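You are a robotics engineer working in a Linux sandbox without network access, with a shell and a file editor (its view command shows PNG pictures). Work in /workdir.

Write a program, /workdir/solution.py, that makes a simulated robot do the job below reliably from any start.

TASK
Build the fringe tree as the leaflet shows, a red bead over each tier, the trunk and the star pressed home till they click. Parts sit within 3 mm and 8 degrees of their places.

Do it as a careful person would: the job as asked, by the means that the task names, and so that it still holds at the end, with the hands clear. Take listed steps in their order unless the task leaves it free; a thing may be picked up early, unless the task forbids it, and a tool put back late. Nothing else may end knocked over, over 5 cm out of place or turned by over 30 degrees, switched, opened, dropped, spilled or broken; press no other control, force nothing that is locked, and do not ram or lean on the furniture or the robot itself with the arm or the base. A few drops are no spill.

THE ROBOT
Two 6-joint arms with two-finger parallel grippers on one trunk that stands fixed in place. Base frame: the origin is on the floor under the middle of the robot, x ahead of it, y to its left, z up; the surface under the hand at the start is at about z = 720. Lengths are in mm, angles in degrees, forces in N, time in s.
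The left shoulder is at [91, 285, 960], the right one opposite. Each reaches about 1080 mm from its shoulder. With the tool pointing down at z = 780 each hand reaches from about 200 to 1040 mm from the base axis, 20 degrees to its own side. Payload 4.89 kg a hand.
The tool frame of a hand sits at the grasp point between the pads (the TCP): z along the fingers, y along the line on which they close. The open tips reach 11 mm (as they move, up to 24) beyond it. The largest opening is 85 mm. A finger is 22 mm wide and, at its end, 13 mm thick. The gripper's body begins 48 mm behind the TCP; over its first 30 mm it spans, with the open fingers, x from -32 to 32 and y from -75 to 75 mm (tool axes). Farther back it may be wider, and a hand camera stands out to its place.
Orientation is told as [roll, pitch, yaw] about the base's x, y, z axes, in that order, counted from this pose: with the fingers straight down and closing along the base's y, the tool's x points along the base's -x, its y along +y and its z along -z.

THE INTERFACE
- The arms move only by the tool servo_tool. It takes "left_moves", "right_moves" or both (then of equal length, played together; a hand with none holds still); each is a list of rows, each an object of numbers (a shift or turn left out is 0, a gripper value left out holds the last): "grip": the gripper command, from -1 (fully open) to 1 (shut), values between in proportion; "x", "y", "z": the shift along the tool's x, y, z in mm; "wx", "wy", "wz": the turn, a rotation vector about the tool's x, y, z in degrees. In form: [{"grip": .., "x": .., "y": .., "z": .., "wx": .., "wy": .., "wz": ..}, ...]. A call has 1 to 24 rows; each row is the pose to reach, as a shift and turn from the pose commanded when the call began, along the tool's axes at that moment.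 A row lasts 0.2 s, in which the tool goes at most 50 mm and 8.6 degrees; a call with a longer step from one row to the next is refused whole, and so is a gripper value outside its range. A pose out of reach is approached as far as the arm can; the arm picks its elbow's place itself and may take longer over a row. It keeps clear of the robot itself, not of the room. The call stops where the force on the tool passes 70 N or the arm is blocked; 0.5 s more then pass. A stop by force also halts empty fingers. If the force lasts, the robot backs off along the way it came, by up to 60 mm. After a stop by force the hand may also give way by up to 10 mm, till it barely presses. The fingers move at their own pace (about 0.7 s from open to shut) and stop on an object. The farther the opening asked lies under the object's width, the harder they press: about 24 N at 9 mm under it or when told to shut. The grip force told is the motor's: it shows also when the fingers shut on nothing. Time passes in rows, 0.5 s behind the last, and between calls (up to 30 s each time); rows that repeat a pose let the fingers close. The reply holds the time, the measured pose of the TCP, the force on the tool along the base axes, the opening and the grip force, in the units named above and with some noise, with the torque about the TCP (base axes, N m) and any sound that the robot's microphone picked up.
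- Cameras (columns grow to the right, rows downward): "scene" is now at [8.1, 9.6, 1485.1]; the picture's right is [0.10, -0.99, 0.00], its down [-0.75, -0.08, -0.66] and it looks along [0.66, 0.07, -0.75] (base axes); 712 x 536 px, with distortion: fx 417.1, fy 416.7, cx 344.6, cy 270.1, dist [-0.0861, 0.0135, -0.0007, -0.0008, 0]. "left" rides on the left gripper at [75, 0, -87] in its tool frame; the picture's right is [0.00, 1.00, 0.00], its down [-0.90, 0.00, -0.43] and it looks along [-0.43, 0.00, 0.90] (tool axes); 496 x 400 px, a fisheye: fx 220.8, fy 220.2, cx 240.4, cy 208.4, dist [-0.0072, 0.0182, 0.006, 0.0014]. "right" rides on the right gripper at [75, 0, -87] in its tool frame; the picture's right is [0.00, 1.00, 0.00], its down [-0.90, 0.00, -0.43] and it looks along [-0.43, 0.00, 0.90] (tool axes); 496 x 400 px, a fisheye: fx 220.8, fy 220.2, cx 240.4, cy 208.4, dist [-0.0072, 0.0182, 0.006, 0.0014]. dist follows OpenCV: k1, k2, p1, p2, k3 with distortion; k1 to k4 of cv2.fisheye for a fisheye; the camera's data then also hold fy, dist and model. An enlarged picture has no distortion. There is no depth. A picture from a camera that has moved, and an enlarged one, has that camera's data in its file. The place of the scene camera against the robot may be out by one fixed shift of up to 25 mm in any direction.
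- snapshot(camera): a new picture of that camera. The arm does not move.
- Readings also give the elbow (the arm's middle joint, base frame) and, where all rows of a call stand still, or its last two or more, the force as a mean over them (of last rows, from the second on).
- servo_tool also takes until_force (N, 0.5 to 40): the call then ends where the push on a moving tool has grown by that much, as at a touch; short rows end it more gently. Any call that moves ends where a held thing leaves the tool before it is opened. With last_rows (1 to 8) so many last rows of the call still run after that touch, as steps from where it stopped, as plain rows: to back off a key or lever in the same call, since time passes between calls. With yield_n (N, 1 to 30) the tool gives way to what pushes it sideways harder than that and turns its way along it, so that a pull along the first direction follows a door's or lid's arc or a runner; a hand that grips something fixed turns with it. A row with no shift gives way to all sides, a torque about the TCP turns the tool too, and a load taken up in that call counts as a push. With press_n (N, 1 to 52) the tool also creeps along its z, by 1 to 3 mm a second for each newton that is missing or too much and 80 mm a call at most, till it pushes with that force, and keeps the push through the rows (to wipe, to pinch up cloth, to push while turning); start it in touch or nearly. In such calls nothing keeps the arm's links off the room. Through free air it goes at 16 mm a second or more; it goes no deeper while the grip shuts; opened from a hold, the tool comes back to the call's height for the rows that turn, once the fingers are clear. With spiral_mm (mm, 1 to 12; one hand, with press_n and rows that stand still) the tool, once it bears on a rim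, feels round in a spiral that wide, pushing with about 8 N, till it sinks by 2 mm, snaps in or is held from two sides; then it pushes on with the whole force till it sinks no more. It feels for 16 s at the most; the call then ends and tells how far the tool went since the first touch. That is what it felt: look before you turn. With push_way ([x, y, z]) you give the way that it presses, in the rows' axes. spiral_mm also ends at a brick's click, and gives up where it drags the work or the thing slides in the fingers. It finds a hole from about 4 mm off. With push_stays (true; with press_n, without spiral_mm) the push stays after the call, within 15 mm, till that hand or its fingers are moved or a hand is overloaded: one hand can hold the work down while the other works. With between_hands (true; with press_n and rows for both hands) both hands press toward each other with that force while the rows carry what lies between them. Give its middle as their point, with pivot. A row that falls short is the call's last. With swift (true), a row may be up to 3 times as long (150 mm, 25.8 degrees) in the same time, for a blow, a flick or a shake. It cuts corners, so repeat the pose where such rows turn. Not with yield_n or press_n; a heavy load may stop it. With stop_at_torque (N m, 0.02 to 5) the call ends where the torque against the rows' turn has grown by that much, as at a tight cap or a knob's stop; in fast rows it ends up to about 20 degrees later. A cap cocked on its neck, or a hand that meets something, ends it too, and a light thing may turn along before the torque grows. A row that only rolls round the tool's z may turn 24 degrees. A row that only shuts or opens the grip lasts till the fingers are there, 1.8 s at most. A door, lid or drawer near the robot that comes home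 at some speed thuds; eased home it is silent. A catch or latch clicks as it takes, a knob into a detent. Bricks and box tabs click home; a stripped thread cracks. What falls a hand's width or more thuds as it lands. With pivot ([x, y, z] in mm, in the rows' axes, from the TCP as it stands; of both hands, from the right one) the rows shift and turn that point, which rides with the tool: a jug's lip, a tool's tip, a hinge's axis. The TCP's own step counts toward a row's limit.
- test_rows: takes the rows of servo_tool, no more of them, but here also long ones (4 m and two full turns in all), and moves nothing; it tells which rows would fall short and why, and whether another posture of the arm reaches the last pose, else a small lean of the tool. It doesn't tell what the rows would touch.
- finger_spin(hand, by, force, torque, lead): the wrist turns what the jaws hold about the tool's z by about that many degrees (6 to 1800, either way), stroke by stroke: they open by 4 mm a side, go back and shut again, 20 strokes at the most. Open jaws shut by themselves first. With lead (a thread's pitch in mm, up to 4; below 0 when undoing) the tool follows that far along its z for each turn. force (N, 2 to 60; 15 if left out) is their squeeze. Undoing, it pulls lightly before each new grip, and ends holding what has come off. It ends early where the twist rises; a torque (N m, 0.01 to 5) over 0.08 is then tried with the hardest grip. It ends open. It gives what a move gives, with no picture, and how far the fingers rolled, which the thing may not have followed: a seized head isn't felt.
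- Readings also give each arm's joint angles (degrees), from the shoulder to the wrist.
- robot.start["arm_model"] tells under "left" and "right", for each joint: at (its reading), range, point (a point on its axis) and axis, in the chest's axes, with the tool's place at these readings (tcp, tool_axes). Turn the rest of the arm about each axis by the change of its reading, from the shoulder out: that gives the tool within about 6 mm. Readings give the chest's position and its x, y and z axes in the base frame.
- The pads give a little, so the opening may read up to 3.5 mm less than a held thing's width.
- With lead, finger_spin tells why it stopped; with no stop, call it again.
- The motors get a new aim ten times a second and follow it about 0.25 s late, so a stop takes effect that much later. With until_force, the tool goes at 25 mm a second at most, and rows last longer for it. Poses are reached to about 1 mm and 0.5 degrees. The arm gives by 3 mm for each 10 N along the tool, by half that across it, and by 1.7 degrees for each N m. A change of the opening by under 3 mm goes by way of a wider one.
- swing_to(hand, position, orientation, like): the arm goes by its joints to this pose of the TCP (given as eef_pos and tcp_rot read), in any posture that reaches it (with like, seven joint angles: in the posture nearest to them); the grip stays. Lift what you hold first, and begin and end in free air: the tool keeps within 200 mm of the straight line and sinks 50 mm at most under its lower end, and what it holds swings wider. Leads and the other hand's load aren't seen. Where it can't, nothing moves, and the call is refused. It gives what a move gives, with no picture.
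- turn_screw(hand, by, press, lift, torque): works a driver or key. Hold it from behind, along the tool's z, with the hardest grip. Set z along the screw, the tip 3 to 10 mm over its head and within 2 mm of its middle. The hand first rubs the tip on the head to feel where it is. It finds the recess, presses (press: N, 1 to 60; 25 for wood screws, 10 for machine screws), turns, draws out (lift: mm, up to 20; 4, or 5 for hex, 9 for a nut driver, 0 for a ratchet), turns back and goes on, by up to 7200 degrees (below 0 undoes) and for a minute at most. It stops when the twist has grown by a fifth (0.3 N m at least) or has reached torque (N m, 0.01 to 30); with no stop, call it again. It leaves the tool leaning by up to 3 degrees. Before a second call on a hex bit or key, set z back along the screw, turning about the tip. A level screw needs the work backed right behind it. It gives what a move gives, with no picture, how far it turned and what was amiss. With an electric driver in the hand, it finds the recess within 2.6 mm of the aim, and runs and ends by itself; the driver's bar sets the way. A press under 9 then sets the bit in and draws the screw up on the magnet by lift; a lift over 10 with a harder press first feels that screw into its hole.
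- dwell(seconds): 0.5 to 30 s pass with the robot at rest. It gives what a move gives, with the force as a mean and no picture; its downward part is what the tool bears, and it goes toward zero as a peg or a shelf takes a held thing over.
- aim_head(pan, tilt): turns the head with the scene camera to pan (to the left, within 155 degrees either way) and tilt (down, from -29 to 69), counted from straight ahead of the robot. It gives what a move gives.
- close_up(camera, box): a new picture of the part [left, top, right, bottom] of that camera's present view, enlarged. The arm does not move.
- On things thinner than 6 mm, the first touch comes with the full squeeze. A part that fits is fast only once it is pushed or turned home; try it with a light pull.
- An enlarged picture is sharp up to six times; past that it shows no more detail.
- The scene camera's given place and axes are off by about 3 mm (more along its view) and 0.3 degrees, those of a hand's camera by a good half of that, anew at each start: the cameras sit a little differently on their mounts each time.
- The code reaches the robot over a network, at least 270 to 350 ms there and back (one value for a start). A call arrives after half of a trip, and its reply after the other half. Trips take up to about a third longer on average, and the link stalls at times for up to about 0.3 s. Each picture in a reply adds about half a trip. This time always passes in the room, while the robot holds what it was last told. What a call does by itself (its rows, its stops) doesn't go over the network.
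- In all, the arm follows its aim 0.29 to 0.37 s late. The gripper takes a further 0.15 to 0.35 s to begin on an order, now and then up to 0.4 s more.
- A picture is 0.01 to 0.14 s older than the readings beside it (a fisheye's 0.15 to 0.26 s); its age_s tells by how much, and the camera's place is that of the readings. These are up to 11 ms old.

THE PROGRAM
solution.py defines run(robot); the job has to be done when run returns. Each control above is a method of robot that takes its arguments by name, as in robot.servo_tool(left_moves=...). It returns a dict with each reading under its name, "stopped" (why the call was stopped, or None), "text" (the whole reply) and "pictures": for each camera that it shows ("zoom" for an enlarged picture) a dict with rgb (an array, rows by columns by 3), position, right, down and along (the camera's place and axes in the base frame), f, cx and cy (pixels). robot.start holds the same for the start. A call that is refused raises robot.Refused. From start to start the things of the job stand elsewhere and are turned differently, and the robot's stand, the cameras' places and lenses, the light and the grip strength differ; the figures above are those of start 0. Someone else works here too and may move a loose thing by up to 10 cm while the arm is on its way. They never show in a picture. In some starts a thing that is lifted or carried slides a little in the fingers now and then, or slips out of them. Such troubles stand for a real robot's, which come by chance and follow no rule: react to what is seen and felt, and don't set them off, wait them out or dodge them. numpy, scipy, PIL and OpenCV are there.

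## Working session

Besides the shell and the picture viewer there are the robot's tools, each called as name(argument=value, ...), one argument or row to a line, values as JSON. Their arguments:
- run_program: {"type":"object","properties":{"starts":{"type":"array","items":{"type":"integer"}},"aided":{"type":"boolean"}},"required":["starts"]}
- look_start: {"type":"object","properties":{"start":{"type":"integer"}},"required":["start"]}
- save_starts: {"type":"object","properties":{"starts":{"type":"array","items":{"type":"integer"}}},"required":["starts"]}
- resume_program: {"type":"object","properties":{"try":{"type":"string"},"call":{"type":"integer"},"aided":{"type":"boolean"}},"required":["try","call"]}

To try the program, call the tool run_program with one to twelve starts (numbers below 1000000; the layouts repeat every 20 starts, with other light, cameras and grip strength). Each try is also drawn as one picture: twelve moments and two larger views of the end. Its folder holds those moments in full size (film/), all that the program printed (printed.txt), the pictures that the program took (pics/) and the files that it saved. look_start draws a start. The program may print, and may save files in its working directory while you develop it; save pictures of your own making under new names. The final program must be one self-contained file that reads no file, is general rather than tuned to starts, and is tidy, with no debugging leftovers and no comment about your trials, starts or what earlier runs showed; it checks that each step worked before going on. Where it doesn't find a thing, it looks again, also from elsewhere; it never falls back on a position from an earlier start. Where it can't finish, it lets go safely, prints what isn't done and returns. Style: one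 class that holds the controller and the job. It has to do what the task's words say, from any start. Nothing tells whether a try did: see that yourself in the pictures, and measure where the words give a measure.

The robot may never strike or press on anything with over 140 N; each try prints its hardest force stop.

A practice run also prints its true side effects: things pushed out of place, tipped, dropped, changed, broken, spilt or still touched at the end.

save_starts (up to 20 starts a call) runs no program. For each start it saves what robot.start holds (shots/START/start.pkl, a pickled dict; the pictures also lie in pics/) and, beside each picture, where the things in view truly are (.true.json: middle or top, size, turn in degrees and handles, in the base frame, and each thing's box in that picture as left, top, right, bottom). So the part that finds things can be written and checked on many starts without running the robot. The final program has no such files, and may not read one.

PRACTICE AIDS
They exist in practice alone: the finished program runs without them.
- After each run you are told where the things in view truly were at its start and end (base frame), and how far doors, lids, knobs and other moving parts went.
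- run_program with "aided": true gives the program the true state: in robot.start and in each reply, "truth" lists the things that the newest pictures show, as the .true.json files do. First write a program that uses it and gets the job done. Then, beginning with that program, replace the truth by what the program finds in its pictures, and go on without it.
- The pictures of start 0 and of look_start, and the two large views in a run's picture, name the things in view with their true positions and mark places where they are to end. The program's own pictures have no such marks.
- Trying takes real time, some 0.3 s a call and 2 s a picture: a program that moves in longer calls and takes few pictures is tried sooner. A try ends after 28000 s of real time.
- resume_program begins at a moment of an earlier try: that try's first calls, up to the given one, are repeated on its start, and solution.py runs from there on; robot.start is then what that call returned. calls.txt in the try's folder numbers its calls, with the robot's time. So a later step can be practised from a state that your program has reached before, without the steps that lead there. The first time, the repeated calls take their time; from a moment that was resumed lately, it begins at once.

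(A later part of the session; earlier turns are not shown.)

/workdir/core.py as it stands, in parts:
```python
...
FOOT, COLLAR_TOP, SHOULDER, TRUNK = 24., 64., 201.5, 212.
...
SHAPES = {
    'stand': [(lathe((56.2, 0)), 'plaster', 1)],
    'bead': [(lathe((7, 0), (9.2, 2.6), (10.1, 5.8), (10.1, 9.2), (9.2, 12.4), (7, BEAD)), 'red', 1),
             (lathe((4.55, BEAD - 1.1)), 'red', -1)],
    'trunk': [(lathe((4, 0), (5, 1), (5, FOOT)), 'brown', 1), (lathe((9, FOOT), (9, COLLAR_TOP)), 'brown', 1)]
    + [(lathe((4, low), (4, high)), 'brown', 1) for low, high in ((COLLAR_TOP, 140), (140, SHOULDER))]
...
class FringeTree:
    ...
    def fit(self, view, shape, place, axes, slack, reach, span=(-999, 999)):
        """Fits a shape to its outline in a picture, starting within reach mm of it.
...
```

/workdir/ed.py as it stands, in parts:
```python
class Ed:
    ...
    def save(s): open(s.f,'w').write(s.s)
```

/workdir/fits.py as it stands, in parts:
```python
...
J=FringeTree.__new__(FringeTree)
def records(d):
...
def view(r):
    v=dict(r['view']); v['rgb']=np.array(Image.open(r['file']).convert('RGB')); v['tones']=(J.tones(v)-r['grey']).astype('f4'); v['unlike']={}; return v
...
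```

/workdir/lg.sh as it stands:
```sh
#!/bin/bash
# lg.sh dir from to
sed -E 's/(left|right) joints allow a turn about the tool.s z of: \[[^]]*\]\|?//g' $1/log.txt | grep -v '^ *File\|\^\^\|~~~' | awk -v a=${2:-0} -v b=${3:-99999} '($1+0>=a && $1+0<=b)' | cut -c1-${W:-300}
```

```bash
cd /workdir && W=200 ./lg.sh runs/021_start63 48 105
```

```text
  48   79.8    REC bead scene [518.0, 288.0] -> bead 0.1s 0.96 #61 bead ERR [-2.7, 3.7, 1.0] tilt 0/0
  49   79.8    REC bead scene [743.0, 67.0] -> bead 0.1s 0.91 #62 bead ERR [0.9, 1.7, 1.0] tilt 0/0
  50   79.8    REC bead scene [575.0, 224.0] -> bead 0.1s 0.88 #63 bead ERR [-2.5, 2.8, 1.0] tilt 0/0
  51   79.8    REC bead scene [610.0, 367.0] -> bead 0.1s 0.92 #64 bead ERR [-1.9, 4.0, 1.0] tilt 0/0
  52   79.8    REC star scene [748.0, -381.0] -> star 0.7s 0.91 #67 star ERR [3.7, -3.4, 1.0] tilt 0/0
  53   79.8    REC trunk scene [816.0, -395.0] -> trunk 0.1s 0.93 #70 trunk ERR [5.2, -3.8, 0.5] tilt 0/0
  53   79.8   things smallest(482, -386) medium(496, -152) large(763, 181) small(832, -87) largest(712, -233) bead(446, -53) bead(531, 293) bead(757, 68) bead(586, 227) bead(623, 375) star(716, -367) 
  53   79.8   make_room
  53   79.8    plan_pick
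  53   79.8    ->  medium tier [496.7, -152.1, 748.5] right az 140 gap 28
  53   79.8    plan_pick
  53   79.8    ->  small tier [832.3, -87.4, 744.5] right az 90 gap 36
  53   79.8    plan_pick
  53   79.8    ->  largest tier [712.6, -233.4, 756.5] right az 80 gap 34
  53   79.8    plan_pick
  53   79.8    ->  bead [757.9, 68.7, 720.5] left az -40 gap 13
  53   79.8   plan_pick
  53   79.8   ->  trunk [796.0, -387.1, 726.5] right az 80 gap 32
  53   79.8   pick right
  54  101.7      servo r 11  [784.1, -465.4, 907.8] F [-0.9, -0.5, 0.0] w 26.4 0.1 
  55  101.7    FIT 71 locate trunk [792.0, -382.9, 726.5] moved [3.4, 4.7, -0.0] turn [-0.1, 0.0, -0.0] share 0.94 ERR [1.0, 0.5, 0.5] tilt 0/0
  56  104.5      servo r 5  [783.3, -426.5, 832.2] F [0.1, -0.1, 0.4] w 26.4 0.0 
  57  104.5    FIT 72 locate trunk [791.9, -382.9, 726.5] moved [0.1, 0.1, 0.0] turn [-0.1, 0.1, -0.0] share 0.91 ERR [0.8, 0.7, 0.5] tilt 0/0
  58  108.4      servo r 11 {'until_force': 5} [790.2, -395.2, 816.5] F [-0.9, 0.0, -0.1] w 26.4 0.0 
  59  110.0      servo r 2  [790.1, -395.4, 816.6] F [0.5, 0.3, 0.1] w 26.4 0.0 
  60  111.5      servo r 2  [790.1, -393.5, 816.7] F [1.0, -0.2, 0.0] w 26.4 0.1 
  61  113.3      servo r 1  [790.0, -393.5, 816.6] F [0.2, -0.4, 0.4] w 8.1 27.8 
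  62  115.9      servo r 7  [790.0, -393.0, 846.9] F [-0.8, 0.1, -0.5] w 8.1 28.0 
  62  115.9   held [-61.9, -0.0, 66.4] tilt 0.3
  63  121.0     servo r 16  [668.4, -126.6, 882.1] F [0.8, -0.2, 0.1] w 32.3 0.0 heard: thud
  63  121.0   !! mount trunk RuntimeError('DROP')
  63  121.0  mount trunk
  64  125.9     servo r 16  [602.0, -573.2, 1199.8] F [-0.4, 0.0, 1.4] w 32.3 0.1 
  65  125.9   FIT 73 find_tree trunk [667.1, -55.2, 742.5] moved [-0.2, -0.0, 0.0] turn [-0.0, -0.0, -0.0] share 0.94 ERR [-0.9, 37.8, 64.5] tilt 0/62
  65  125.9   sits
  65  125.9   -> False load None
  65  125.9   survey
  67  125.9    REC trunk scene [432.0, -650.0] -> None 12.6s 0.35 #81 fallen trunk ERR [-192.0, -556.2, -48.6] tilt 103/62; 0.02 #74 trunk 
  68  125.9    REC trunk scene [697.0, -149.0] -> fallen trunk 14.1s 1.00 #91 fallen trunk ERR [11.2, -1.5, -10.9] tilt 63/62; 0.05 #85 trunk 
  68  125.9   things smallest(482, -386) medium(496, -152) large(763, 181) small(832, -87) largest(712, -233) bead(446, -53) bead(531, 293) bead(757, 68) bead(586, 227) bead(623, 375) star(716, -367) 
  68  125.9   make_room
  68  125.9    plan_pick
  68  125.9    ->  medium tier [496.7, -152.1, 748.5] right az 140 gap 28
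  68  125.9    plan_pick
  68  125.9    ->  small tier [832.3, -87.4, 744.5] right az 90 gap 36
  68  125.9    plan_pick
  68  125.9    ->  largest tier [712.6, -233.4, 756.5] right az 80 gap 34
  68  125.9    plan_pick
  68  125.9    ->  bead [757.9, 68.7, 720.5] left az -50 gap 18
  68  125.9   plan_pick
  68  125.9   ->  fallen trunk [710.1, -184.0, 725.4] right az 108 gap 26
  68  125.9   pick right
  69  161.7      servo r 16  [688.1, -131.9, 889.5] F [-0.7, 0.5, 0.4] w 25.3 0.1 
  70  161.7    FIT 96 locate fallen trunk [694.3, -161.5, 738.0] moved [0.4, 7.6, 29.2] turn [-1.5, -1.8, -0.0] share 0.75 ERR [-6.9, 18.5, 4.5] tilt 62/62
  71  164.6      servo r 5  [672.3, -101.5, 819.6] F [0.3, 0.2, 0.3] w 25.3 0.0 
  72  164.6    FIT 97 locate fallen trunk [694.9, -162.2, 738.7] moved [-1.0, -0.4, -0.4] turn [-0.0, -0.7, 0.0] share 0.75 ERR [-6.1, 17.2, 6.3] tilt 61/62
  73  167.8      servo r 7 {'until_force': 5} [672.1, -103.2, 797.6] F [0.5, 0.4, -0.1] w 25.3 0.1 
  74  169.3      servo r 2  [672.2, -103.1, 797.7] F [-0.4, -0.7, 0.6] w 25.3 0.1 
  75  170.8      servo r 2  [670.9, -101.9, 797.6] F [0.3, -0.7, -0.6] w 25.3 0.0 
  76  172.6      servo r 1  [671.0, -101.9, 797.6] F [-0.6, 0.0, 0.3] w 7.5 27.7 
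  76  172.6   held [-77.1, -0.0, 41.7] tilt 60.8
  77  177.6     servo r 16  [667.1, -136.7, 875.7] F [0.7, 0.0, -0.7] w 7.5 28.0 
  78  177.6   FIT 98 plant_trunk stand [667.3, -56.3, 766.5] moved [0.1, -1.1, -0.0] turn [0.0, 0.0, -0.0] share 0.82 ERR [1.3, -0.3, 0.5] tilt 0/0
  79  180.3     servo r 5  [667.7, -75.4, 873.0] F [-0.2, 0.1, 0.0] w 7.5 27.6 
  80  180.3   FIT 99 side_view stand [667.3, -55.2, 766.5] moved [0.0, 1.2, -0.0] turn [-0.0, -0.0, -0.0] share 0.94 ERR [1.3, 0.8, 0.5] tilt 0/0
  80  180.3   inspect
  80  180.3    FIT 100 inspect fallen trunk [668.0, -60.6, 783.9] moved [-5.2, 0.1, -3.7] turn [-0.0, 1.6, -0.0] share 0.70 ERR [-0.4, 0.1, 15.9] tilt 1/1
  80  180.3   held [-82.1, -0.1, 37.7] tilt 1.5
  80  180.3   push_home 24.0
  80  180.3    lower 25 5
  81  182.6       servo r 4 {'until_force': 5} [667.8, -74.7, 870.6] F [-0.6, 0.9, 1.5] w 7.5 27.9 TOUCH 3
  81  182.6    -> 12.19 load [668.2, -58.9, 781.7]
  81  182.6    lower 8 5
  82  184.2       servo r 15 {'until_force': 5} [667.9, -74.4, 870.5] F [0.1, 0.6, 1.0] w 7.5 27.7 TOUCH 4
  82  184.2    -> 21.14 load [668.3, -58.3, 781.6]
  83  201.8      servo r 8 {'press_n': 8, 'spiral_mm': 4} [667.6, -75.4, 868.0] F [-1.0, 1.2, 6.8] w 7.5 27.8 the right tool went since the first touch: [-0.2, -0.7, -2.4]
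  84  203.5      servo r 3  [666.5, -73.8, 872.4] F [-0.1, -1.0, -0.6] w 7.5 28.4 
  84  203.5   !! mount trunk RuntimeError('the fallen trunk did not click home')
  84  203.5  mount trunk
  85  208.2     servo r 15  [659.3, -310.2, 1063.0] F [0.1, -1.4, 0.2] w 7.5 27.7 
  86  212.1     servo r 14  [599.8, -570.4, 1199.2] F [0.3, 0.5, -0.5] w 7.5 27.4 
  87  212.1   FIT 101 find_tree trunk [667.1, -55.3, 742.5] moved [-0.2, 1.1, 0.0] turn [-0.0, -0.0, -0.0] share 1.00 ERR [66.1, 507.7, -336.5] tilt 0/77
  87  212.1   survey
  88  212.1   things smallest(482, -386) medium(496, -152) large(763, 181) small(832, -87) largest(712, -233) bead(446, -53) bead(531, 293) bead(757, 68) bead(586, 227) bead(623, 375) star(716, -367) 
  89  218.6     servo r 13  [646.7, -290.2, 1043.3] F [-0.7, 0.1, -0.8] w 7.5 27.9 
  90  222.2     servo r 13  [652.6, -131.8, 882.3] F [0.0, 0.1, -0.6] w 7.5 28.3 
  91  222.2   FIT 102 plant_trunk stand [667.3, -56.3, 766.5] moved [0.0, 0.0, 0.0] turn [0.0, 0.0, 0.0] share 0.00 ERR [1.3, -0.3, 0.5] tilt 0/0
  91  222.2   !! mount trunk RuntimeError('the stand is not where it was')
  91  222.2  mount trunk
  92  227.1     servo r 14  [640.1, -331.4, 1067.4] F [-0.1, -1.0, -0.3] w 7.5 27.7 
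  93  230.7     servo r 13  [600.4, -569.4, 1199.2] F [0.2, 0.5, 0.4] w 7.5 28.2 
  94  230.7   FIT 103 find_tree trunk [667.1, -55.3, 742.5] moved [-0.2, 1.0, 0.0] turn [-0.0, -0.0, -0.0] share 1.00 ERR [65.1, 506.7, -336.5] tilt 0/78
  94  230.7   survey
  95  230.7   things smallest(482, -386) medium(496, -152) large(763, 181) small(832, -87) largest(712, -233) bead(446, -53) bead(531, 293) bead(757, 68) bead(586, 227) bead(623, 375) star(716, -367) 
  95  230.7   put_back
  96  237.1      servo r 14  [682.9, -306.4, 1016.8] F [0.0, 0.5, -0.9] w 7.5 27.9 
  97  240.8      servo r 13  [668.2, -100.0, 838.0] F [-0.1, 0.3, -1.0] w 7.5 27.6 
  97  240.8    lower 15 4
  98  244.7       servo r 16 {'until_force': 4} [669.8, -97.0, 799.1] F [1.2, -0.5, 1.0] w 7.5 28.4 TOUCH 15
  98  244.7    -> 5.7 load [695.1, -161.7, 741.4]
  98  244.7    let_go
  99  246.4       servo r 1  [669.7, -97.0, 799.2] F [-0.1, 0.3, -0.3] w 24.6 0.0 
 100  248.5       servo r 5  [671.6, -115.4, 867.4] F [-0.1, -0.4, -0.5] w 24.6 0.1 
 100  248.5   plan_pick
 100  248.5   ->  fallen trunk [694.9, -162.2, 738.7] right az 110 gap 36
 100  248.5   pick right
 101  251.3      servo r 3  [674.6, -117.5, 906.3] F [0.7, -1.1, 0.3] w 26.1 0.1 
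 102  251.3    FIT 104 locate fallen trunk [704.5, -183.4, 762.5] moved [-32.0, -2.8, -8.7] turn [-1.0, 27.1, -0.0] share 0.89 ERR [2.1, -1.3, -3.7] tilt 88/90
 103  254.4      servo r 6  [676.5, -105.5, 808.1] F [0.4, -0.1, 0.2] w 26.1 0.0 
 104  254.4    FIT 105 locate fallen trunk [704.8, -186.7, 765.6] moved [-3.2, 0.7, -3.1] turn [0.0, 1.8, 0.0] share 0.88 ERR [2.6, -4.4, -3.9] tilt 90/90
 105  257.3      servo r 7 {'until_force': 5} [675.2, -106.6, 792.5] F [-0.7, 0.0, 1.2] w 26.1 0.0 TOUCH 6
 105  257.3   !! mount trunk RuntimeError('the fingers met something on their way to the fallen trunk')
 105  257.3  mount trunk
```

```bash
cd /workdir && W=220 ./lg.sh runs/021_start59 318 344; echo -----; grep '!!' runs/021_start64/log.txt | cut -c1-120;  W=220 ./lg.sh runs/021_start64 305 350
```

```text
 318  690.4     servo r 21  [411.5, 15.4, 1013.3] F [-1.8, -0.4, 0.1] w 36.5 0.1 heard: thud
 318  690.4   !! mount star RuntimeError('DROP')
 318  690.4  mount star
 319  695.6     servo r 19  [597.5, -571.4, 1198.1] F [0.1, -0.2, -0.5] w 36.7 0.0 
 320  695.6   FIT 157 find_tree trunk [381.3, 104.6, 742.8] moved [1.2, 0.3, -0.0] turn [-0.0, -0.0, 0.0] share 0.72 ERR [0.3, 0.6, 0.8] tilt 0/0
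 320  695.6   sits
 320  695.6   -> False load None
 320  695.6   survey
 322  695.6    REC star scene [410.0, -62.0] -> fallen star 4.3s 0.91 #163 fallen star ERR [0.3, -1.8, 0.7] tilt 92/92; 0.30 #167 star 
 322  695.6   things fallen star(443, -45) stand [380.1, 104.2, 766.8]
 322  695.6   plan_pick
 322  695.6   ->  fallen star [443.4, -45.4, 728.7] right az -142 gap 37
 322  695.6   pick right
 323  708.1      servo r 21  [410.1, -74.1, 851.5] F [0.2, 0.5, 0.6] w 71.7 0.1 
 324  708.1    FIT 168 locate fallen star [442.8, -43.7, 728.7] moved [0.1, -1.7, -0.6] turn [-0.0, 0.1, -0.0] share 0.93 ERR [-0.3, -0.1, 0.6] tilt 92/92
 325  711.1      servo r 5  [407.3, -71.4, 766.7] F [0.9, 0.2, 0.2] w 71.7 0.0 
 326  711.1    FIT 169 locate fallen star [444.1, -43.2, 728.7] moved [0.0, 0.3, -1.3] turn [0.1, -0.0, -0.1] share 0.74 ERR [0.9, 0.5, 0.7] tilt 92/92
 327  714.2      servo r 7 {'until_force': 5} [410.8, -70.5, 744.2] F [-0.2, 0.4, 0.6] w 71.7 0.0 
 328  715.6      servo r 2  [409.5, -70.3, 744.0] F [-0.5, -0.2, 0.3] w 71.7 0.1 
 329  717.9      servo r 1  [409.6, -70.3, 743.9] F [-1.0, 0.7, 0.6] w 53.0 20.8 
 329  717.9   held [-32.0, -0.0, 33.5] tilt 92.0
 330  722.4     servo r 13  [339.2, -150.3, 908.5] F [0.5, -0.1, 0.3] w 53.0 20.4 
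 331  725.9     servo r 12  [430.8, -33.3, 1016.2] F [-0.1, 0.7, -0.7] w 53.0 19.7 
 332  725.9   FIT 170 find_tip trunk [380.8, 104.2, 742.8] moved [0.7, -0.0, -0.0] turn [0.0, -0.0, -0.0] share 0.76 ERR [-0.2, 0.2, 0.8] tilt 0/0
 333  729.6     servo r 10  [385.4, 88.0, 1016.5] F [0.0, 0.1, 0.3] w 53.0 19.9 
 334  729.6   FIT 171 side_view trunk [381.0, 104.6, 742.8] moved [0.2, 0.4, 0.0] turn [0.0, 0.0, 0.0] share 0.59 ERR [-0.0, 0.6, 0.8] tilt 0/0
 334  729.6   inspect
 334  729.6    FIT 172 inspect fallen star [380.0, 103.9, 980.5] moved [0.0, -0.3, 7.2] turn [0.1, -0.4, -0.0] share 0.73 ERR [-1.0, -0.3, 6.0] tilt 0/7
 334  729.6   held [-25.5, 0.3, 30.5] tilt 0.4
 334  729.6   push_home 10.5
 334  729.6    lower 25 5
 335  732.5       servo r 6 {'until_force': 5} [386.4, 88.4, 996.8] F [-1.6, 0.0, 1.0] w 53.0 20.1 TOUCH 6
 335  732.5    -> 3.04 load [381.0, 104.4, 960.8]
 335  732.5    lower 8 5
 336  734.1       servo r 9 {'until_force': 5} [386.2, 88.4, 996.1] F [0.1, 0.1, 0.6] w 52.4 19.3 TOUCH 4
 336  734.1    -> 11.37 load [380.7, 104.5, 960.1]
 337  737.6      servo r 8 {'press_n': 8, 'spiral_mm': 4} [384.6, 88.2, 980.7] F [-1.1, 0.5, 2.5] w 48.4 20.1 the right tool went since the first touch: [-1.0, -0.2, -13.8]|stopped in row 8 (right hand): it sank and bear
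 337  737.6   !! mount star RuntimeError('the fallen star slipped out of the fingers')
 337  737.6  mount star
 338  739.6     servo r 1  [384.6, 88.2, 980.8] F [0.4, 0.0, -0.1] w 73.9 0.0 
 339  743.5     servo r 12  [569.6, -192.2, 1113.4] F [0.4, -0.8, -0.1] w 73.9 0.1 heard: thud
 340  746.9     servo r 12  [600.4, -568.1, 1202.3] F [0.5, 0.2, -0.3] w 73.9 0.0 
 341  746.9   FIT 173 find_tree trunk [380.5, 103.8, 742.8] moved [-0.3, -0.4, -0.0] turn [0.0, -0.0, -0.0] share 0.79 ERR [-0.5, -0.2, 0.8] tilt 0/0
 341  746.9   sits
 341  746.9   -> False load None
 341  746.9   survey
 343  746.9    REC star scene [562.0, 240.0] -> fallen star 3.3s 0.94 #179 fallen star ERR [3.0, 1.3, 0.6] tilt 92/92; 0.28 #176 star 
 343  746.9   things fallen star(590, 268) stand [380.8, 104.2, 766.8]
 343  746.9   plan_pick
 343  746.9   shift
 343  746.9    plan_pick
 343  746.9    plan_pick
 343  746.9    -> {'steep': True} fallen star [590.6, 268.8, 728.6] left az -120 gap 36
 343  746.9    pick left
 344  757.2       servo l 14  [571.0, 234.1, 851.5] F [0.2, -0.4, 0.6] w 71.6 0.2 
-----
 104  219.5   !! mount bead RuntimeError('DROP')
 293  651.7   !! mount bead RuntimeError('DROP')
 304  676.6   !! mount bead RuntimeError('the bead rests otherwise than it seemed to')
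 318  705.1   !! mount bead RuntimeError('the fingers missed the fallen bead')
 331  735.8   !! mount bead RuntimeError('the bead rests otherwise than it seemed to')
 345  764.4   !! mount bead RuntimeError('the fingers missed the fallen bead')
 358  794.6   !! mount bead RuntimeError('the bead rests otherwise than it seemed to')
 372  822.2   !! mount bead RuntimeError('the fingers missed the fallen bead')
 305  683.5     servo l 20  [599.2, 570.7, 1199.7] F [-0.2, 0.7, -0.6] w 39.1 0.0 
 306  683.5   FIT 174 find_tree trunk [527.9, -57.0, 742.8] moved [3.4, -2.0, -0.0] turn [0.0, -0.0, -0.0] share 0.79 ERR [2.9, -1.0, 0.8] tilt 0/0
 306  683.5   sits
 307  683.5    FIT 175 sits trunk [524.5, -55.0, 742.8] moved [0.0, 0.0, 0.0] turn [0.0, 0.0, 0.0] share 0.00 ERR [-0.5, 1.0, 0.8] tilt 0/0
 307  683.5   -> False load None
 307  683.5   survey
 308  683.5   things star(561, -331) fallen bead(161, 337) stand [524.5, -55.0, 766.8]
 308  683.5   plan_pick
 308  683.5   shift
 308  683.5    plan_pick
 308  683.5    plan_pick
 308  683.5    -> {'steep': True} fallen bead [161.2, 337.5, 730.9] left az 100 gap 18
 308  683.5    pick left
 309  691.4       servo l 16  [268.3, 224.2, 1093.7] F [-0.1, -0.4, 0.1] w 39.1 0.1 
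 310  695.4       servo l 15  [170.1, 326.4, 854.0] F [0.6, 0.2, 0.8] w 39.1 0.1 
 311  695.4     FIT 176 locate fallen bead [160.9, 337.1, 730.9] moved [0.0, -0.3, -0.5] turn [1.1, -0.0, 0.0] share 0.66 ERR [-0.2, -0.1, 0.9] tilt 90/90
 312  697.6       servo l 5  [169.6, 326.0, 824.9] F [0.7, -0.3, 0.3] w 39.1 0.2 
 313  697.6     FIT 177 locate fallen bead [160.6, 337.1, 730.9] moved [-0.0, 0.2, -0.3] turn [0.1, 0.0, 0.0] share 0.67 ERR [-0.5, -0.1, 0.9] tilt 90/90
 314  699.6       servo l 22 {'until_force': 5} [169.5, 326.1, 825.0] F [-0.4, -0.6, -0.4] w 39.1 0.2 
 315  700.8       servo l 8  [169.5, 326.1, 825.0] F [-0.5, 0.8, -0.7] w 39.1 0.0 
 316  702.1       servo l 8  [169.5, 326.1, 825.0] F [0.7, 0.1, 0.1] w 39.1 0.0 
 317  703.3       servo l 8  [169.5, 326.1, 825.0] F [0.6, -0.2, 0.3] w 39.1 0.0 
 318  705.1       servo l 1  [169.5, 325.2, 824.2] F [0.2, -0.5, 0.2] w 0.0 26.2 
 318  705.1   !! mount bead RuntimeError('the fingers missed the fallen bead')
 318  705.1  mount bead
 319  706.8     servo l 1  [169.5, 325.2, 824.2] F [-0.3, 1.0, -1.0] w 24.7 0.1 
 320  711.5     servo l 16  [316.7, 221.1, 1090.6] F [-0.4, -0.2, 0.0] w 24.7 0.0 
 321  715.8     servo l 16  [598.3, 571.5, 1200.0] F [0.1, -0.1, 0.2] w 24.7 0.1 
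 322  715.8   FIT 178 find_tree trunk [527.9, -57.1, 742.8] moved [3.4, -2.1, -0.0] turn [0.0, -0.0, -0.0] share 0.74 ERR [2.9, -1.1, 0.8] tilt 0/0
 322  715.8   sits
 323  715.8    FIT 179 sits trunk [524.5, -55.0, 742.8] moved [0.0, 0.0, 0.0] turn [0.0, 0.0, 0.0] share 0.00 ERR [-0.5, 1.0, 0.8] tilt 0/0
 323  715.8   -> False load None
 323  715.8   survey
 324  715.8   things star(561, -331) stand [524.5, -55.0, 766.8]
 325  723.3     servo l 15  [720.1, 128.4, 1059.8] F [-0.2, 0.0, -0.6] w 85.0 0.1 
 327  728.4     servo l 14  [418.8, 398.4, 1061.0] F [-0.9, -0.1, 0.6] w 85.0 0.2 
 329  728.4   REC bead left [176.0, 340.0] -> fallen bead 0.3s 0.89 #182 fallen bead ERR [-0.8, 1.0, 0.9] tilt 90/90; 0.58 #180 bead 
 329  728.4   plan_pick
 329  728.4   ->  bead [167.2, 341.0, 720.9] left az 160 gap 34
 329  728.4   pick left
 330  735.8      servo l 19  [202.9, 329.6, 856.0] F [-0.1, -0.1, -0.3] w 38.4 0.1 
 331  735.8    FIT 186 locate bead [167.7, 340.8, 720.9] moved [-0.5, 0.1, 0.0] turn [0.0, 0.0, -0.0] share 0.36 ERR [-0.3, 0.8, -1.6] tilt 0/90
 331  735.8    REC bead left [167.0, 341.0] -> fallen bead 0.8s 0.67 #191 fallen bead ERR [0.0, 0.6, 0.9] tilt 90/90; 0.38 #187 bead 
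 331  735.8   !! mount bead RuntimeError('the bead rests otherwise than it seemed to')
 331  735.8  mount bead
 332  742.8     servo l 20  [600.4, 567.5, 1200.4] F [-0.1, -0.3, -0.1] w 38.4 0.1 
 333  742.8   FIT 193 find_tree trunk [527.9, -57.0, 742.8] moved [3.4, -2.0, -0.0] turn [0.0, -0.0, -0.0] share 0.77 ERR [2.9, -1.0, 0.8] tilt 0/0
 333  742.8   sits
 334  742.8    FIT 194 sits trunk [524.5, -55.0, 742.8] moved [0.0, 0.0, 0.0] turn [0.0, 0.0, 0.0] share 0.00 ERR [-0.5, 1.0, 0.8] tilt 0/0
 334  742.8   -> False load None
 334  742.8   survey
 335  742.8   things star(561, -331) fallen bead(161, 337) stand [524.5, -55.0, 766.8]
 335  742.8   plan_pick
 335  742.8   shift
 335  742.8    plan_pick
 335  742.8    plan_pick
 335  742.8    -> {'steep': True} fallen bead [161.1, 337.7, 730.9] left az 100 gap 18
 335  742.8    pick left
 336  750.7       servo l 16  [265.6, 226.0, 1093.1] F [-0.9, -0.6, -1.3] w 38.4 0.1 
 337  754.8       servo l 15  [169.4, 324.2, 854.7] F [-0.3, -0.1, 0.5] w 38.4 0.1 
 338  754.8     FIT 195 locate fallen bead [160.7, 337.2, 730.9] moved [-0.0, -0.4, -0.6] turn [0.2, -0.0, 0.0] share 0.71 ERR [-0.4, 0.0, 0.9] tilt 90/90
 339  756.9       servo l 5  [169.9, 325.0, 824.7] F [0.4, 0.3, 0.2] w 38.4 0.1 
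 340  756.9     FIT 196 locate fallen bead [160.9, 337.3, 730.9] moved [0.0, 0.0, 0.2] turn [0.2, -0.0, 0.0] share 0.65 ERR [-0.2, 0.1, 0.9] tilt 90/90
 341  758.9       servo l 22 {'until_force': 5} [169.8, 324.8, 824.0] F [0.2, -0.4, 0.1] w 38.4 0.2 
 342  760.2       servo l 8  [169.8, 324.8, 824.0] F [0.2, 0.1, -0.4] w 38.4 0.1 
 343  761.4       servo l 8  [169.8, 324.8, 824.0] F [0.6, -0.6, 0.1] w 38.4 0.0 
 344  762.6       servo l 8  [169.7, 324.8, 824.0] F [-0.5, 0.0, -0.3] w 38.4 0.0 
 345  764.4       servo l 1  [169.8, 324.8, 824.0] F [0.2, 0.7, 0.5] w 0.1 25.8 
 345  764.4   !! mount bead RuntimeError('the fingers missed the fallen bead')
 345  764.4  mount bead
 346  766.1     servo l 1  [169.8, 324.8, 824.0] F [0.5, -0.2, -0.1] w 24.8 0.0 
 347  770.7     servo l 16  [318.5, 220.9, 1090.3] F [0.0, -0.8, -0.5] w 24.8 0.0 
 348  774.9     servo l 16  [599.7, 570.1, 1198.5] F [0.3, 0.0, 0.0] w 24.8 0.1 
 349  774.9   FIT 197 find_tree trunk [527.9, -57.0, 742.8] moved [3.4, -2.0, -0.0] turn [0.0, -0.0, -0.0] share 0.77 ERR [2.9, -1.0, 0.8] tilt 0/0
 349  774.9   sits
 350  774.9    FIT 198 sits trunk [524.5, -55.0, 742.8] moved [0.0, 0.0, 0.0] turn [0.0, 0.0, 0.0] share 0.00 ERR [-0.5, 1.0, 0.8] tilt 0/0
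 350  774.9   -> False load None
 350  774.9   survey
```

```bash
cd /workdir && grep '!!' runs/021_start54/log.txt | cut -c1-120 | head -3; grep -A32 DROP runs/021_start54/log.txt | cut -c1-200; echo; grep '!!' runs/021_start61/log.txt | cut -c1-120 | head -4; grep -A28 'medium tier.*DROP' runs/021_start61/log.txt | cut -c1-220
```

```text
 154  314.7   !! mount bead RuntimeError('DROP')
 303  643.0   !! mount bead RuntimeError('no bead is to be seen')
 316  671.9   !! mount bead RuntimeError('no bead is to be seen')
 154  314.7   !! mount bead RuntimeError('DROP')
 154  314.7  mount bead
 155  319.0     servo l 15  [602.5, 571.7, 1199.3] F [0.4, -0.5, -0.4] w 45.4 0.0 
 156  319.0   FIT 107 find_tree trunk [459.4, 91.6, 742.4] moved [1.8, -0.6, -0.0] turn [0.0, -0.0, -0.0] share 0.79 ERR [1.4, 0.6, 0.4] tilt 0/0
 156  319.0   sits
 157  319.0    FIT 108 sits trunk [457.6, 92.2, 742.4] moved [0.0, 0.0, 0.0] turn [0.0, 0.0, 0.0] share 0.00 ERR [-0.4, 1.2, 0.4] tilt 0/0
 157  319.0   -> False load None
 157  319.0   survey
 158  319.0   things smallest(447, -391) medium(630, 6) small(611, 346) bead(408, -128) bead(458, 312) bead(527, 314) star(663, -340) stand [457.6, 92.2, 766.4]
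 158  319.0   plan_pick
 158  319.0   ->  bead [408.8, -128.3, 720.5] right az -150 gap 34
 158  319.0   pick right
 159  328.6      servo r 22  [440.4, -111.0, 855.1] F [0.5, 0.7, 0.7] w 38.6 0.1 
 160  328.6    FIT 109 locate bead [410.6, -126.8, 720.4] moved [-2.3, -0.4, -0.0] turn [-0.0, 0.0, 0.0] share 0.92 ERR [0.6, 0.2, 0.9] tilt 0/0
 161  331.1      servo r 5  [420.7, -120.1, 767.5] F [-0.6, 0.0, 0.1] w 38.6 0.0 
 162  331.1    FIT 110 locate bead [410.2, -127.2, 720.5] moved [0.5, 0.1, 0.0] turn [0.0, -0.0, 0.0] share 0.92 ERR [0.2, -0.2, 1.0] tilt 0/0
 163  334.2      servo r 7 {'until_force': 5} [419.5, -121.5, 745.5] F [-0.2, -0.3, 0.6] w 38.6 0.1 
 164  335.9      servo r 1  [419.5, -121.4, 745.5] F [-0.9, -0.3, 1.4] w 20.5 31.9 
 164  335.9   held [-12.2, 0.0, 24.4] tilt 0.0
 165  340.9     servo r 17  [539.2, 60.6, 998.5] F [-1.4, 0.0, 1.3] w 20.5 31.9 
 166  340.9   inspect
 166  340.9    FIT 111 inspect bead [528.2, 64.8, 973.7] moved [0.7, -0.4, 0.1] turn [-0.0, -2.3, 0.0] share 0.94 ERR [0.6, -0.3, 1.2] tilt 3/0
 166  340.9   held [-11.7, 0.4, 24.9] tilt 2.6
 167  340.9   FIT 112 find_tip trunk [458.1, 91.5, 742.4] moved [0.5, -0.7, -0.0] turn [0.0, -0.0, -0.0] share 0.98 ERR [0.1, 0.5, 0.4] tilt 0/0
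 168  344.5     servo r 7  [468.7, 88.8, 983.2] F [-0.9, 0.9, -0.1] w 20.5 31.3 
 169  345.8     servo r 2  [467.7, 87.9, 983.4] F [0.0, -0.4, -0.1] w 20.5 32.0 
 169  345.8   lower 12 4
 170  348.0      servo r 6 {'until_force': 4} [467.7, 87.7, 971.8] F [0.2, 0.1, 0.6] w 20.5 31.8 
 170  348.0   -> -0.36 load [457.7, 91.6, 946.5]
 170  348.0   lower 8 6
 171  350.3      servo r 7 {'until_force': 6} [468.4, 87.4, 963.8] F [-0.9, 0.5, 0.2] w 20.5 31.9 
 171  350.3   -> 0.57 load [458.6, 91.3, 938.4]
 171  350.3   lower 25 8

 103  215.8   !! mount bead RuntimeError('DROP')
 177  386.3   !! mount medium tier RuntimeError('DROP')
 202  436.8   !! mount medium tier RuntimeError('no medium tier is to be seen')
 227  489.0   !! mount medium tier RuntimeError('no medium tier is to be seen')
 177  386.3   !! mount medium tier RuntimeError('DROP')
 177  386.3  mount medium tier
 178  390.9     servo r 15  [600.0, -568.7, 1200.2] F [-0.1, 0.1, 0.3] w 50.0 0.0 
 179  390.9   FIT 135 find_tree trunk [583.7, -63.6, 742.7] moved [2.3, -1.3, -0.0] turn [0.0, -0.0, -0.0] share 0.63 ERR [2.7, -0.6, 0.7] tilt 0/0
 180  390.9   FIT 136 find_tree trunk [583.9, -63.4, 742.7] moved [2.5, -1.1, -0.0] turn [0.0, -0.0, 0.0] share 0.70 ERR [2.9, -0.4, 0.7] tilt 0/0
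 180  390.9   sits
 181  390.9    FIT 137 sits trunk [579.4, -65.7, 742.5] moved [-2.0, -3.3, -0.2] turn [0.0, -0.0, -0.0] share 0.02 ERR [-1.6, -2.7, 0.5] tilt 0/0
 181  390.9   -> False load None
 181  390.9   survey
 183  390.9    REC tier scene [593.0, -229.0] -> None 2.2s 0.46 #138 medium tier ERR [28.1, -11.9, 0.7] tilt 0/180
 184  390.9    REC tier scene [830.0, 104.0] -> None 2.5s 0.22 #146 medium tier ERR [248.5, 329.5, 25.4] tilt 25/180
 184  390.9   things smallest(471, -219) small(686, 305) bead(501, 306) bead(460, 137) star(575, -299) bead(365, 144) stand [581.4, -62.3, 766.7]
 185  405.2     servo l 14  [720.2, 130.1, 1057.9] F [0.1, -0.8, -0.7] w 85.1 0.0 
 187  405.2   REC tier left [591.0, -230.0] -> None 1.1s 0.38 #155 medium tier ERR [-7.5, -15.0, 17.1] tilt 3/180
 188  405.2   REC tier left [811.0, 97.0] -> None 1.8s 0.18 #158 medium tier ERR [212.8, 311.3, 19.7] tilt 23/180
 189  405.2   REC tier left [806.0, 182.0] -> None 1.8s 0.14 #167 medium tier ERR [250.7, 402.9, 29.8] tilt 18/180
 190  416.6     servo l 14  [420.4, 397.2, 1061.4] F [0.0, 0.3, 0.8] w 85.1 0.1 
 192  416.6   REC tier left [824.0, 88.0] -> None 0.7s 0.20 #173 medium tier ERR [245.6, 331.2, 17.2] tilt 28/180
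 193  422.0     servo l 9  [598.0, 571.4, 1199.9] F [0.3, 0.2, 1.0] w 85.1 0.2 
 194  426.3     servo r 14  [720.3, -131.6, 1060.2] F [-0.8, -0.1, 0.5] w 85.3 0.1 
 196  426.3   REC tier right [585.0, -226.0] -> None 1.3s 0.51 #175 medium tier ERR [-2.9, -0.8, 26.0] tilt 19/180
 197  426.3   REC tier right [810.0, 110.0] -> None 1.8s 0.18 #183 medium tier ERR [238.2, 321.2, 29.7] tilt 28/180
 198  426.3   REC tier right [805.0, 191.0] -> None 1.2s 0.12 #188 medium tier ERR [246.9, 405.6, 22.3] tilt 17/180
 199  436.8     servo r 14  [419.5, -401.1, 1061.5] F [-0.3, 0.1, 0.5] w 85.3 0.1 
 201  436.8   REC tier right [587.0, -218.0] -> None 1.7s 0.41 #193 medium tier ERR [-3.4, -2.7, 14.2] tilt 28/180
 202  436.8   REC tier right [827.0, 133.0] -> None 0.5s 0.19 #200 medium tier ERR [212.9, 352.1, 14.9] tilt 41/180
 202  436.8   !! mount medium tier RuntimeError('no medium tier is to be seen')
 202  436.8  mount medium tier
 203  444.0     servo r 9  [601.0, -568.4, 1200.6] F [0.1, -1.0, -0.3] w 85.3 0.0 
```

```bash
cd /workdir && python fits.py 021_59:169 021_59:172 021_59:190 020_48:175 && cat fits.py | head -40; grep -h 'inspect fallen star\|inspect fallen trunk' runs/0{19,20,21}*/log.txt | cut -c1-170
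```

```text
import pickle,glob,cv2,sys,numpy as np
from PIL import Image
from core import *
J=FringeTree.__new__(FringeTree)
def records(d):
    out=[]; zs=sorted(glob.glob(d+'/pics/*_zoom.png'))
    try: f=open(d+'/fits.pkl','rb')
    except FileNotFoundError: return out
    while True:
        try: r=pickle.load(f)
        except EOFError: break
        r['dir']=d; r['file']=zs[r['view']['index']] if r['view']['index']<len(zs) else None; out.append(r)
    return out
def view(r):
    v=dict(r['view']); v['rgb']=np.array(Image.open(r['file']).convert('RGB')); v['tones']=(J.tones(v)-r['grey']).astype('f4'); v['unlike']={}; return v
def draw(r,out=None,w=400):
    v=view(r); p,ax,share=out or r['out']; a=r['args']; span=a[4] if len(a)>4 else (-999,999)
    im=v['rgb'].copy(); pts=J.outline(v,r.get('shape') or SHAPES[r['name']],p,ax,span)[0]
    for u in (J.project(v,p+pts@ax.T) if len(pts) else []): cv2.circle(im,tuple(int(round(x*4)) for x in u),3,(0,255,255),-1,cv2.LINE_AA,2)
    im=cv2.resize(im,(w,w*im.shape[0]//im.shape[1]),interpolation=cv2.INTER_AREA)
    cv2.putText(im,'%s #%d %s %.2f'%(r['dir'].split('/')[-1].replace('start',''),r['n'],r['name'],share),(4,14),0,.45,(255,0,255),1,cv2.LINE_AA)
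    o=np.zeros((w,w,3),'u1'); o[:im.shape[0]]=im[:w]; return o
def sheet(ims,cols=4,out='/tmp/a.png'):
    ims=list(ims); ims+= [ims[0]*0]*(-len(ims)%cols)
    Image.fromarray(np.vstack([np.hstack(ims[i:i+cols]) for i in range(0,len(ims),cols)])).save(out)
if __name__=='__main__':
    ims=[]
    for a in sys.argv[1:]:
        d,ns=a.split(':'); R={r['n']:r for r in records('runs/'+d.replace('_','_start'))}
        ims+=[draw(R[int(n)]) for n in ns.split(',')]
    sheet(ims,min(4,len(ims)))
  79  168.5    FIT 115 inspect fallen trunk [543.4, 148.0, 784.2] moved [-1.8, 0.1, -2.7] turn [-0.0, 0.5, -0.0] share 0.71 ERR [0.9, -1.4, 15.2] tilt 0/1
  94  196.3    FIT 81 inspect fallen trunk [577.1, -65.5, 781.4] moved [-1.8, 0.1, -4.4] turn [-0.2, -0.1, 0.0] share 0.74 ERR [-1.5, -2.4, 12.4] tilt 0/0
  76  150.8    FIT 94 inspect fallen trunk [664.8, 58.8, 786.5] moved [-1.5, -0.0, 1.4] turn [0.1, -0.1, -0.0] share 0.99 ERR [1.0, -2.1, 0.5] tilt 0/0
  78  147.8    FIT 94 inspect fallen trunk [591.7, 89.7, 786.8] moved [-9.7, 0.0, -1.2] turn [-0.0, 4.2, 0.0] share 0.66 ERR [0.2, -0.0, 19.5] tilt 4/4
  93  181.9    FIT 89 inspect fallen trunk [666.5, -57.4, 789.3] moved [-1.9, -0.1, 2.4] turn [-0.0, 0.3, -0.0] share 0.99 ERR [-1.1, -2.0, 1.3] tilt 0/0
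  79  184.6    FIT 133 inspect fallen trunk [524.7, -57.8, 790.0] moved [-0.7, -0.1, 2.0] turn [-0.2, -1.3, -0.0] share 0.99 ERR [-0.3, -1.1, 0.9] tilt 1/1
  76  152.0    FIT 94 inspect fallen trunk [529.2, 2.4, 794.1] moved [-8.4, -0.2, 6.3] turn [0.1, 3.7, -0.0] share 0.97 ERR [0.4, -0.5, 1.9] tilt 4/4
 317  670.0    FIT 175 inspect fallen star [596.8, 71.8, 973.8] moved [-1.4, 0.0, 1.6] turn [0.0, 0.6, 0.0] share 0.85 ERR [0.6, -0.8, 1.3] tilt 1/0
  78  170.4    FIT 94 inspect fallen trunk [656.0, 81.3, 790.7] moved [-3.3, -0.1, 4.5] turn [0.2, 0.1, -0.0] share 0.97 ERR [0.4, -0.4, 1.7] tilt 0/0
  78  156.4    FIT 99 inspect fallen trunk [535.6, 18.5, 788.1] moved [-0.4, -0.1, 1.7] turn [0.0, 0.2, -0.0] share 0.97 ERR [-0.2, -0.2, 1.1] tilt 0/0
  75  159.6    FIT 84 inspect fallen trunk [438.0, 93.0, 788.4] moved [-1.8, -0.1, 2.9] turn [0.1, -1.1, 0.0] share 0.99 ERR [1.1, -0.1, 0.4] tilt 1/1
 360  788.7    FIT 180 inspect fallen star [435.4, 97.1, 973.0] moved [1.3, 0.0, 0.3] turn [0.0, -1.5, -0.0] share 0.77 ERR [-0.5, 0.5, -0.5] tilt 1/1
  75  151.8    FIT 88 inspect fallen trunk [381.5, 103.3, 789.3] moved [1.2, -0.2, 2.8] turn [-0.2, -0.9, -0.0] share 0.94 ERR [0.5, -1.8, 2.2] tilt 1/1
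 334  729.6    FIT 172 inspect fallen star [380.0, 103.9, 980.5] moved [0.0, -0.3, 7.2] turn [0.1, -0.4, -0.0] share 0.73 ERR [-1.0, -0.3, 6.0] tilt 0/7
 366  813.6    FIT 190 inspect fallen star [380.6, 105.7, 972.3] moved [2.6, 0.0, 0.5] turn [0.0, -3.4, 0.0] share 0.83 ERR [0.9, 1.1, 0.8] tilt 3/6
  79  168.4    FIT 84 inspect fallen trunk [543.9, 148.7, 789.1] moved [-0.4, -0.1, 2.5] turn [-0.0, -1.2, -0.0] share 0.93 ERR [0.0, -2.5, 1.1] tilt 1/1
 376  834.2    FIT 220 inspect fallen star [543.8, 149.1, 975.0] moved [1.6, 0.0, 1.1] turn [-0.0, -1.8, -0.0] share 0.74 ERR [0.4, 0.0, 1.5] tilt 2/2
  80  180.3    FIT 100 inspect fallen trunk [668.0, -60.6, 783.9] moved [-5.2, 0.1, -3.7] turn [-0.0, 1.6, -0.0] share 0.70 ERR [-0.4, 0.1, 15.9] tilt 1/1
```

View /tmp/a.png

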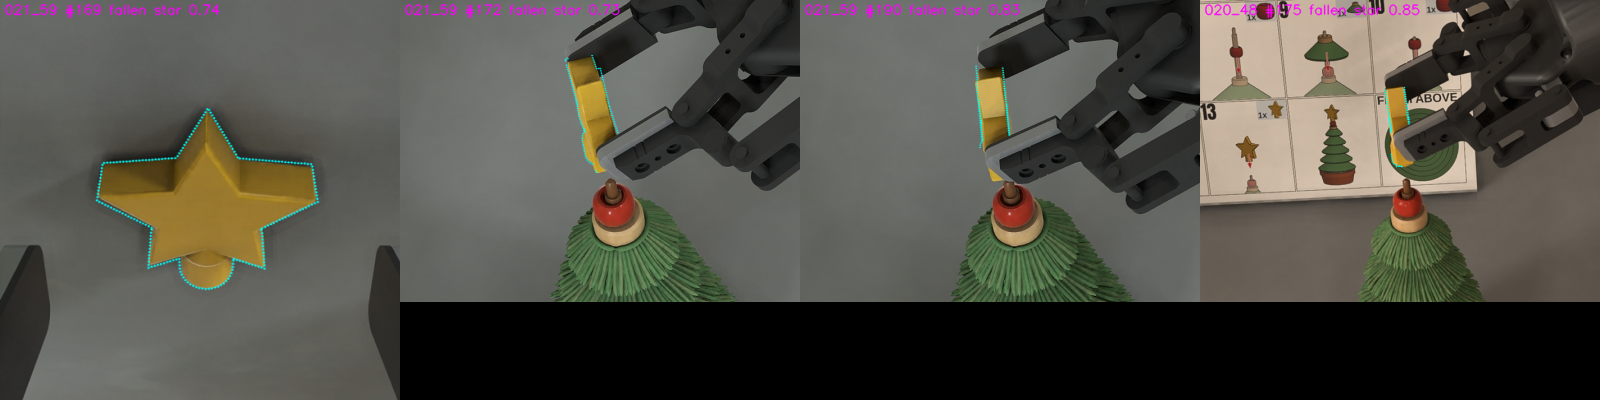

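```bash
cd /workdir && cat > /tmp/t.py <<'EOF'
import glob
from fits import *
for d in sorted(glob.glob('runs/019_*')+glob.glob('runs/021_*')+glob.glob('runs/020_start4[0-3]')):
    for r in records(d):
        if r['caller']=='inspect' and 'trunk' in r['name']:
            v=view(r); p0,a0=r['args'][:2]; out=[]
            for sl,reach in ((3,7),(15,25),(8,25)):
                p,ax,s=J.fit(v,SHAPES[r['name']],p0,a0,(4,.5,sl,.5,5,.01),reach,(-999,SHOULDER))
                out.append('%s %.2f'%(np.round(p+ax[:,2]*106-r['truth']['centre'],1),s))
            print(d[5:],r['name'],' | '.join(out))
EOF
PYTHONPATH=. python /tmp/t.py; ls runs/021_start54/pics | grep -v zoom | grep png | tail -32 | head -12; grep -B22 -m1 'no bead is' runs/021_start54/log.txt | cut -c1-170
```

```text
341_right.png
343_right.png
347_scene.png
349_left.png
351_left.png
354_right.png
356_right.png
360_scene.png
362_left.png
364_left.png
367_right.png
369_right.png
 286  605.2   lower 25 8
 287  607.1      servo r 5 {'until_force': 8} [455.9, 79.9, 945.3] F [-0.1, -0.8, -0.2] w 26.3 31.6 
 287  607.1   -> -0.44 load [458.6, 91.6, 918.9]
 287  607.1   lower 7 4
 288  609.2      servo r 8 {'until_force': 4} [455.6, 79.7, 941.4] F [-0.7, 0.2, 2.4] w 26.3 31.9 TOUCH 7
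 288  609.2   -> 5.68 load [458.2, 91.4, 915.1]
 288  609.2   let_go
 289  610.8      servo r 1  [455.6, 79.6, 941.3] F [0.6, -1.1, -0.1] w 41.0 0.0 
 290  612.7      servo r 5  [445.5, 25.6, 984.7] F [0.7, 0.0, 0.3] w 41.0 0.0 
 290  612.7  mount bead
 291  618.3     servo r 21  [602.9, -569.1, 1201.3] F [-0.5, 0.4, 0.2] w 41.0 0.0 
 292  618.3   FIT 149 find_tree trunk [459.8, 91.8, 742.4] moved [1.3, 0.6, -0.0] turn [0.0, -0.0, -0.0] share 0.76 ERR [1.8, 0.8, 0.4] tilt 0/0
 292  618.3   sits
 293  618.3    FIT 150 sits trunk [459.5, 92.2, 742.5] moved [1.0, 1.0, 0.1] turn [-0.0, 0.0, -0.0] share 0.91 ERR [1.5, 1.2, 0.5] tilt 0/0
 293  618.3   -> True load None
 293  618.3   survey
 294  618.3   things star(663, -340) stand [458.5, 91.2, 766.4]
 295  625.0     servo l 14  [720.0, 130.8, 1061.2] F [0.2, 0.2, -0.2] w 85.3 0.0 
 297  629.9     servo l 14  [420.0, 398.7, 1058.9] F [-0.7, 0.2, 0.8] w 85.3 0.1 
 299  633.9     servo l 9  [599.5, 570.5, 1201.6] F [-0.3, -0.1, 0.1] w 85.3 0.2 
 300  638.1     servo r 14  [718.6, -130.5, 1058.6] F [0.3, 0.0, 0.0] w 85.2 0.0 
 302  643.0     servo r 14  [420.7, -399.1, 1060.1] F [0.1, -0.5, 0.3] w 85.2 0.0 
 303  643.0   !! mount bead RuntimeError('no bead is to be seen')Traceback (most recent call last):
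  File "/tmp/t.py", line 2, in <module>
    from fits import *
  File "/workdir/fits.py", line 1, in <module>
    import pickle,glob,cv2,sys,numpy as np
ModuleNotFoundError: No module named 'cv2'
```

```bash
cd /workdir && cp /tmp/t.py t_tr.py && python t_tr.py; python - <<'EOF'
from PIL import Image
import glob
d='runs/021_start54/pics/'
fs=sorted(f for f in glob.glob(d+'*.png') if 293<int(f.split('/')[-1][:3])<304 and 'zoom' not in f)
print(fs)
ims=[Image.open(f).convert('RGB').resize((496,400)) for f in fs]
o=Image.new('RGB',(496*3,800))
for i,m in enumerate(ims[:6]): o.paste(m,(i%3*496,i//3*400))
o.save('/tmp/a.png')
EOF
```

```text
019_start0 fallen trunk [ 0.9 -1.4 15.2] 0.71 | [ 1.  -1.5  2. ] 0.95 | [ 0.8 -1.5  2.1] 0.94
019_start1 fallen trunk [-1.5 -2.4 12.4] 0.74 | [-0.5 -2.5  0.4] 0.96 | [-0.7 -2.5  0.7] 0.97
019_start13 fallen trunk [ 1.  -2.1  0.5] 0.99 | [ 0.9 -2.1  0.5] 0.99 | [ 0.9 -2.1  0.5] 0.99
019_start17 fallen trunk [ 0.2 -0.  19.5] 0.66 | [ 0.2 -0.6 11.9] 0.71 | [ 0.2 -0.5 12.4] 0.71
019_start19 trunk [0.3 0.5 0.1] 0.98 | [0.2 0.4 0.1] 0.98 | [0.3 0.5 0.1] 0.98
019_start3 fallen trunk [-1.1 -2.   1.3] 0.99 | [-1.2 -2.   1.5] 0.99 | [-1.1 -2.   1.4] 0.99
019_start4 fallen trunk [-0.3 -1.1  0.9] 0.99 | [ 0.1 -1.2  1.9] 0.90 | [-0.1 -1.2  1.7] 0.94
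019_start5 trunk [ 0.1 -0.2  1.4] 0.93 | [ 0.  -0.2  1.6] 0.95 | [ 0.1 -0.2  1.5] 0.94
019_start6 fallen trunk [ 0.4 -0.5  1.9] 0.97 | [ 0.2 -0.1  8.1] 0.84 | [ 0.1 -0.5  2.6] 0.98
019_start7 trunk [ 0.7 -1.7  1.8] 0.99 | [ 0.7 -1.7  1.9] 0.99 | [ 0.7 -1.7  1.9] 0.99
020_start40 trunk [ 0.  -0.8  3.1] 0.97 | [-0.1 -0.9  3.2] 0.97 | [-0.1 -0.9  3.2] 0.97
020_start41 trunk [ 0.2 -1.   0.8] 0.99 | [ 0.2 -1.   0.8] 0.99 | [ 0.2 -1.   0.8] 0.99
020_start42 trunk [-0.3 -0.7  2. ] 0.97 | [-0.3 -0.7  2.1] 0.97 | [-0.3 -0.7  2.1] 0.97
020_start43 trunk [0.4 0.3 2.8] 0.97 | [0.4 0.3 2.9] 0.97 | [0.4 0.3 2.9] 0.97
021_start53 trunk [-1.  -0.8  0.1] 0.98 | [-1.  -0.8  0.1] 0.98 | [-1.  -0.8  0.1] 0.98
021_start54 trunk [ 0.8 -0.1  2.4] 0.93 | [ 0.9 -0.1  2.7] 0.93 | [ 0.7 -0.1  2.6] 0.94
021_start55 fallen trunk [ 0.4 -0.4  1.7] 0.97 | [ 0.2 -0.5  2.1] 0.97 | [ 0.2 -0.5  2. ] 0.97
021_start56 fallen trunk [-0.2 -0.2  1.1] 0.97 | [-0.3 -0.2  1.3] 0.97 | [-0.3 -0.2  1.2] 0.97
021_start57 trunk [ 1.5 -0.3  1.7] 0.96 | [ 1.5 -0.3  1.8] 0.96 | [ 1.5 -0.3  1.8] 0.96
021_start58 fallen trunk [ 1.1 -0.1  0.4] 0.99 | [ 0.9 -0.2  0.8] 0.98 | [ 0.9 -0.2  0.7] 0.98
021_start59 fallen trunk [ 0.5 -1.8  2.2] 0.94 | [ 0.3 -1.8  2.7] 0.94 | [ 0.3 -1.8  2.6] 0.94
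021_start60 fallen trunk [ 0.  -2.5  1.1] 0.93 | [-0.1 -2.5  1.3] 0.93 | [-0.1 -2.5  1.2] 0.93
021_start61 trunk [ 0.1 -0.5  1.6] 0.94 | [ 0.  -0.5  1.6] 0.94 | [ 0.  -0.5  1.6] 0.94
021_start63 fallen trunk [-0.4  0.1 15.9] 0.70 | [-0.2  0.1 13. ] 0.70 | [-0.3  0.1 13.5] 0.71
021_start64 trunk [ 0.6 -0.9  2. ] 0.98 | [ 0.5 -0.9  2.2] 0.98 | [ 0.5 -0.9  2.2] 0.98
[]
```

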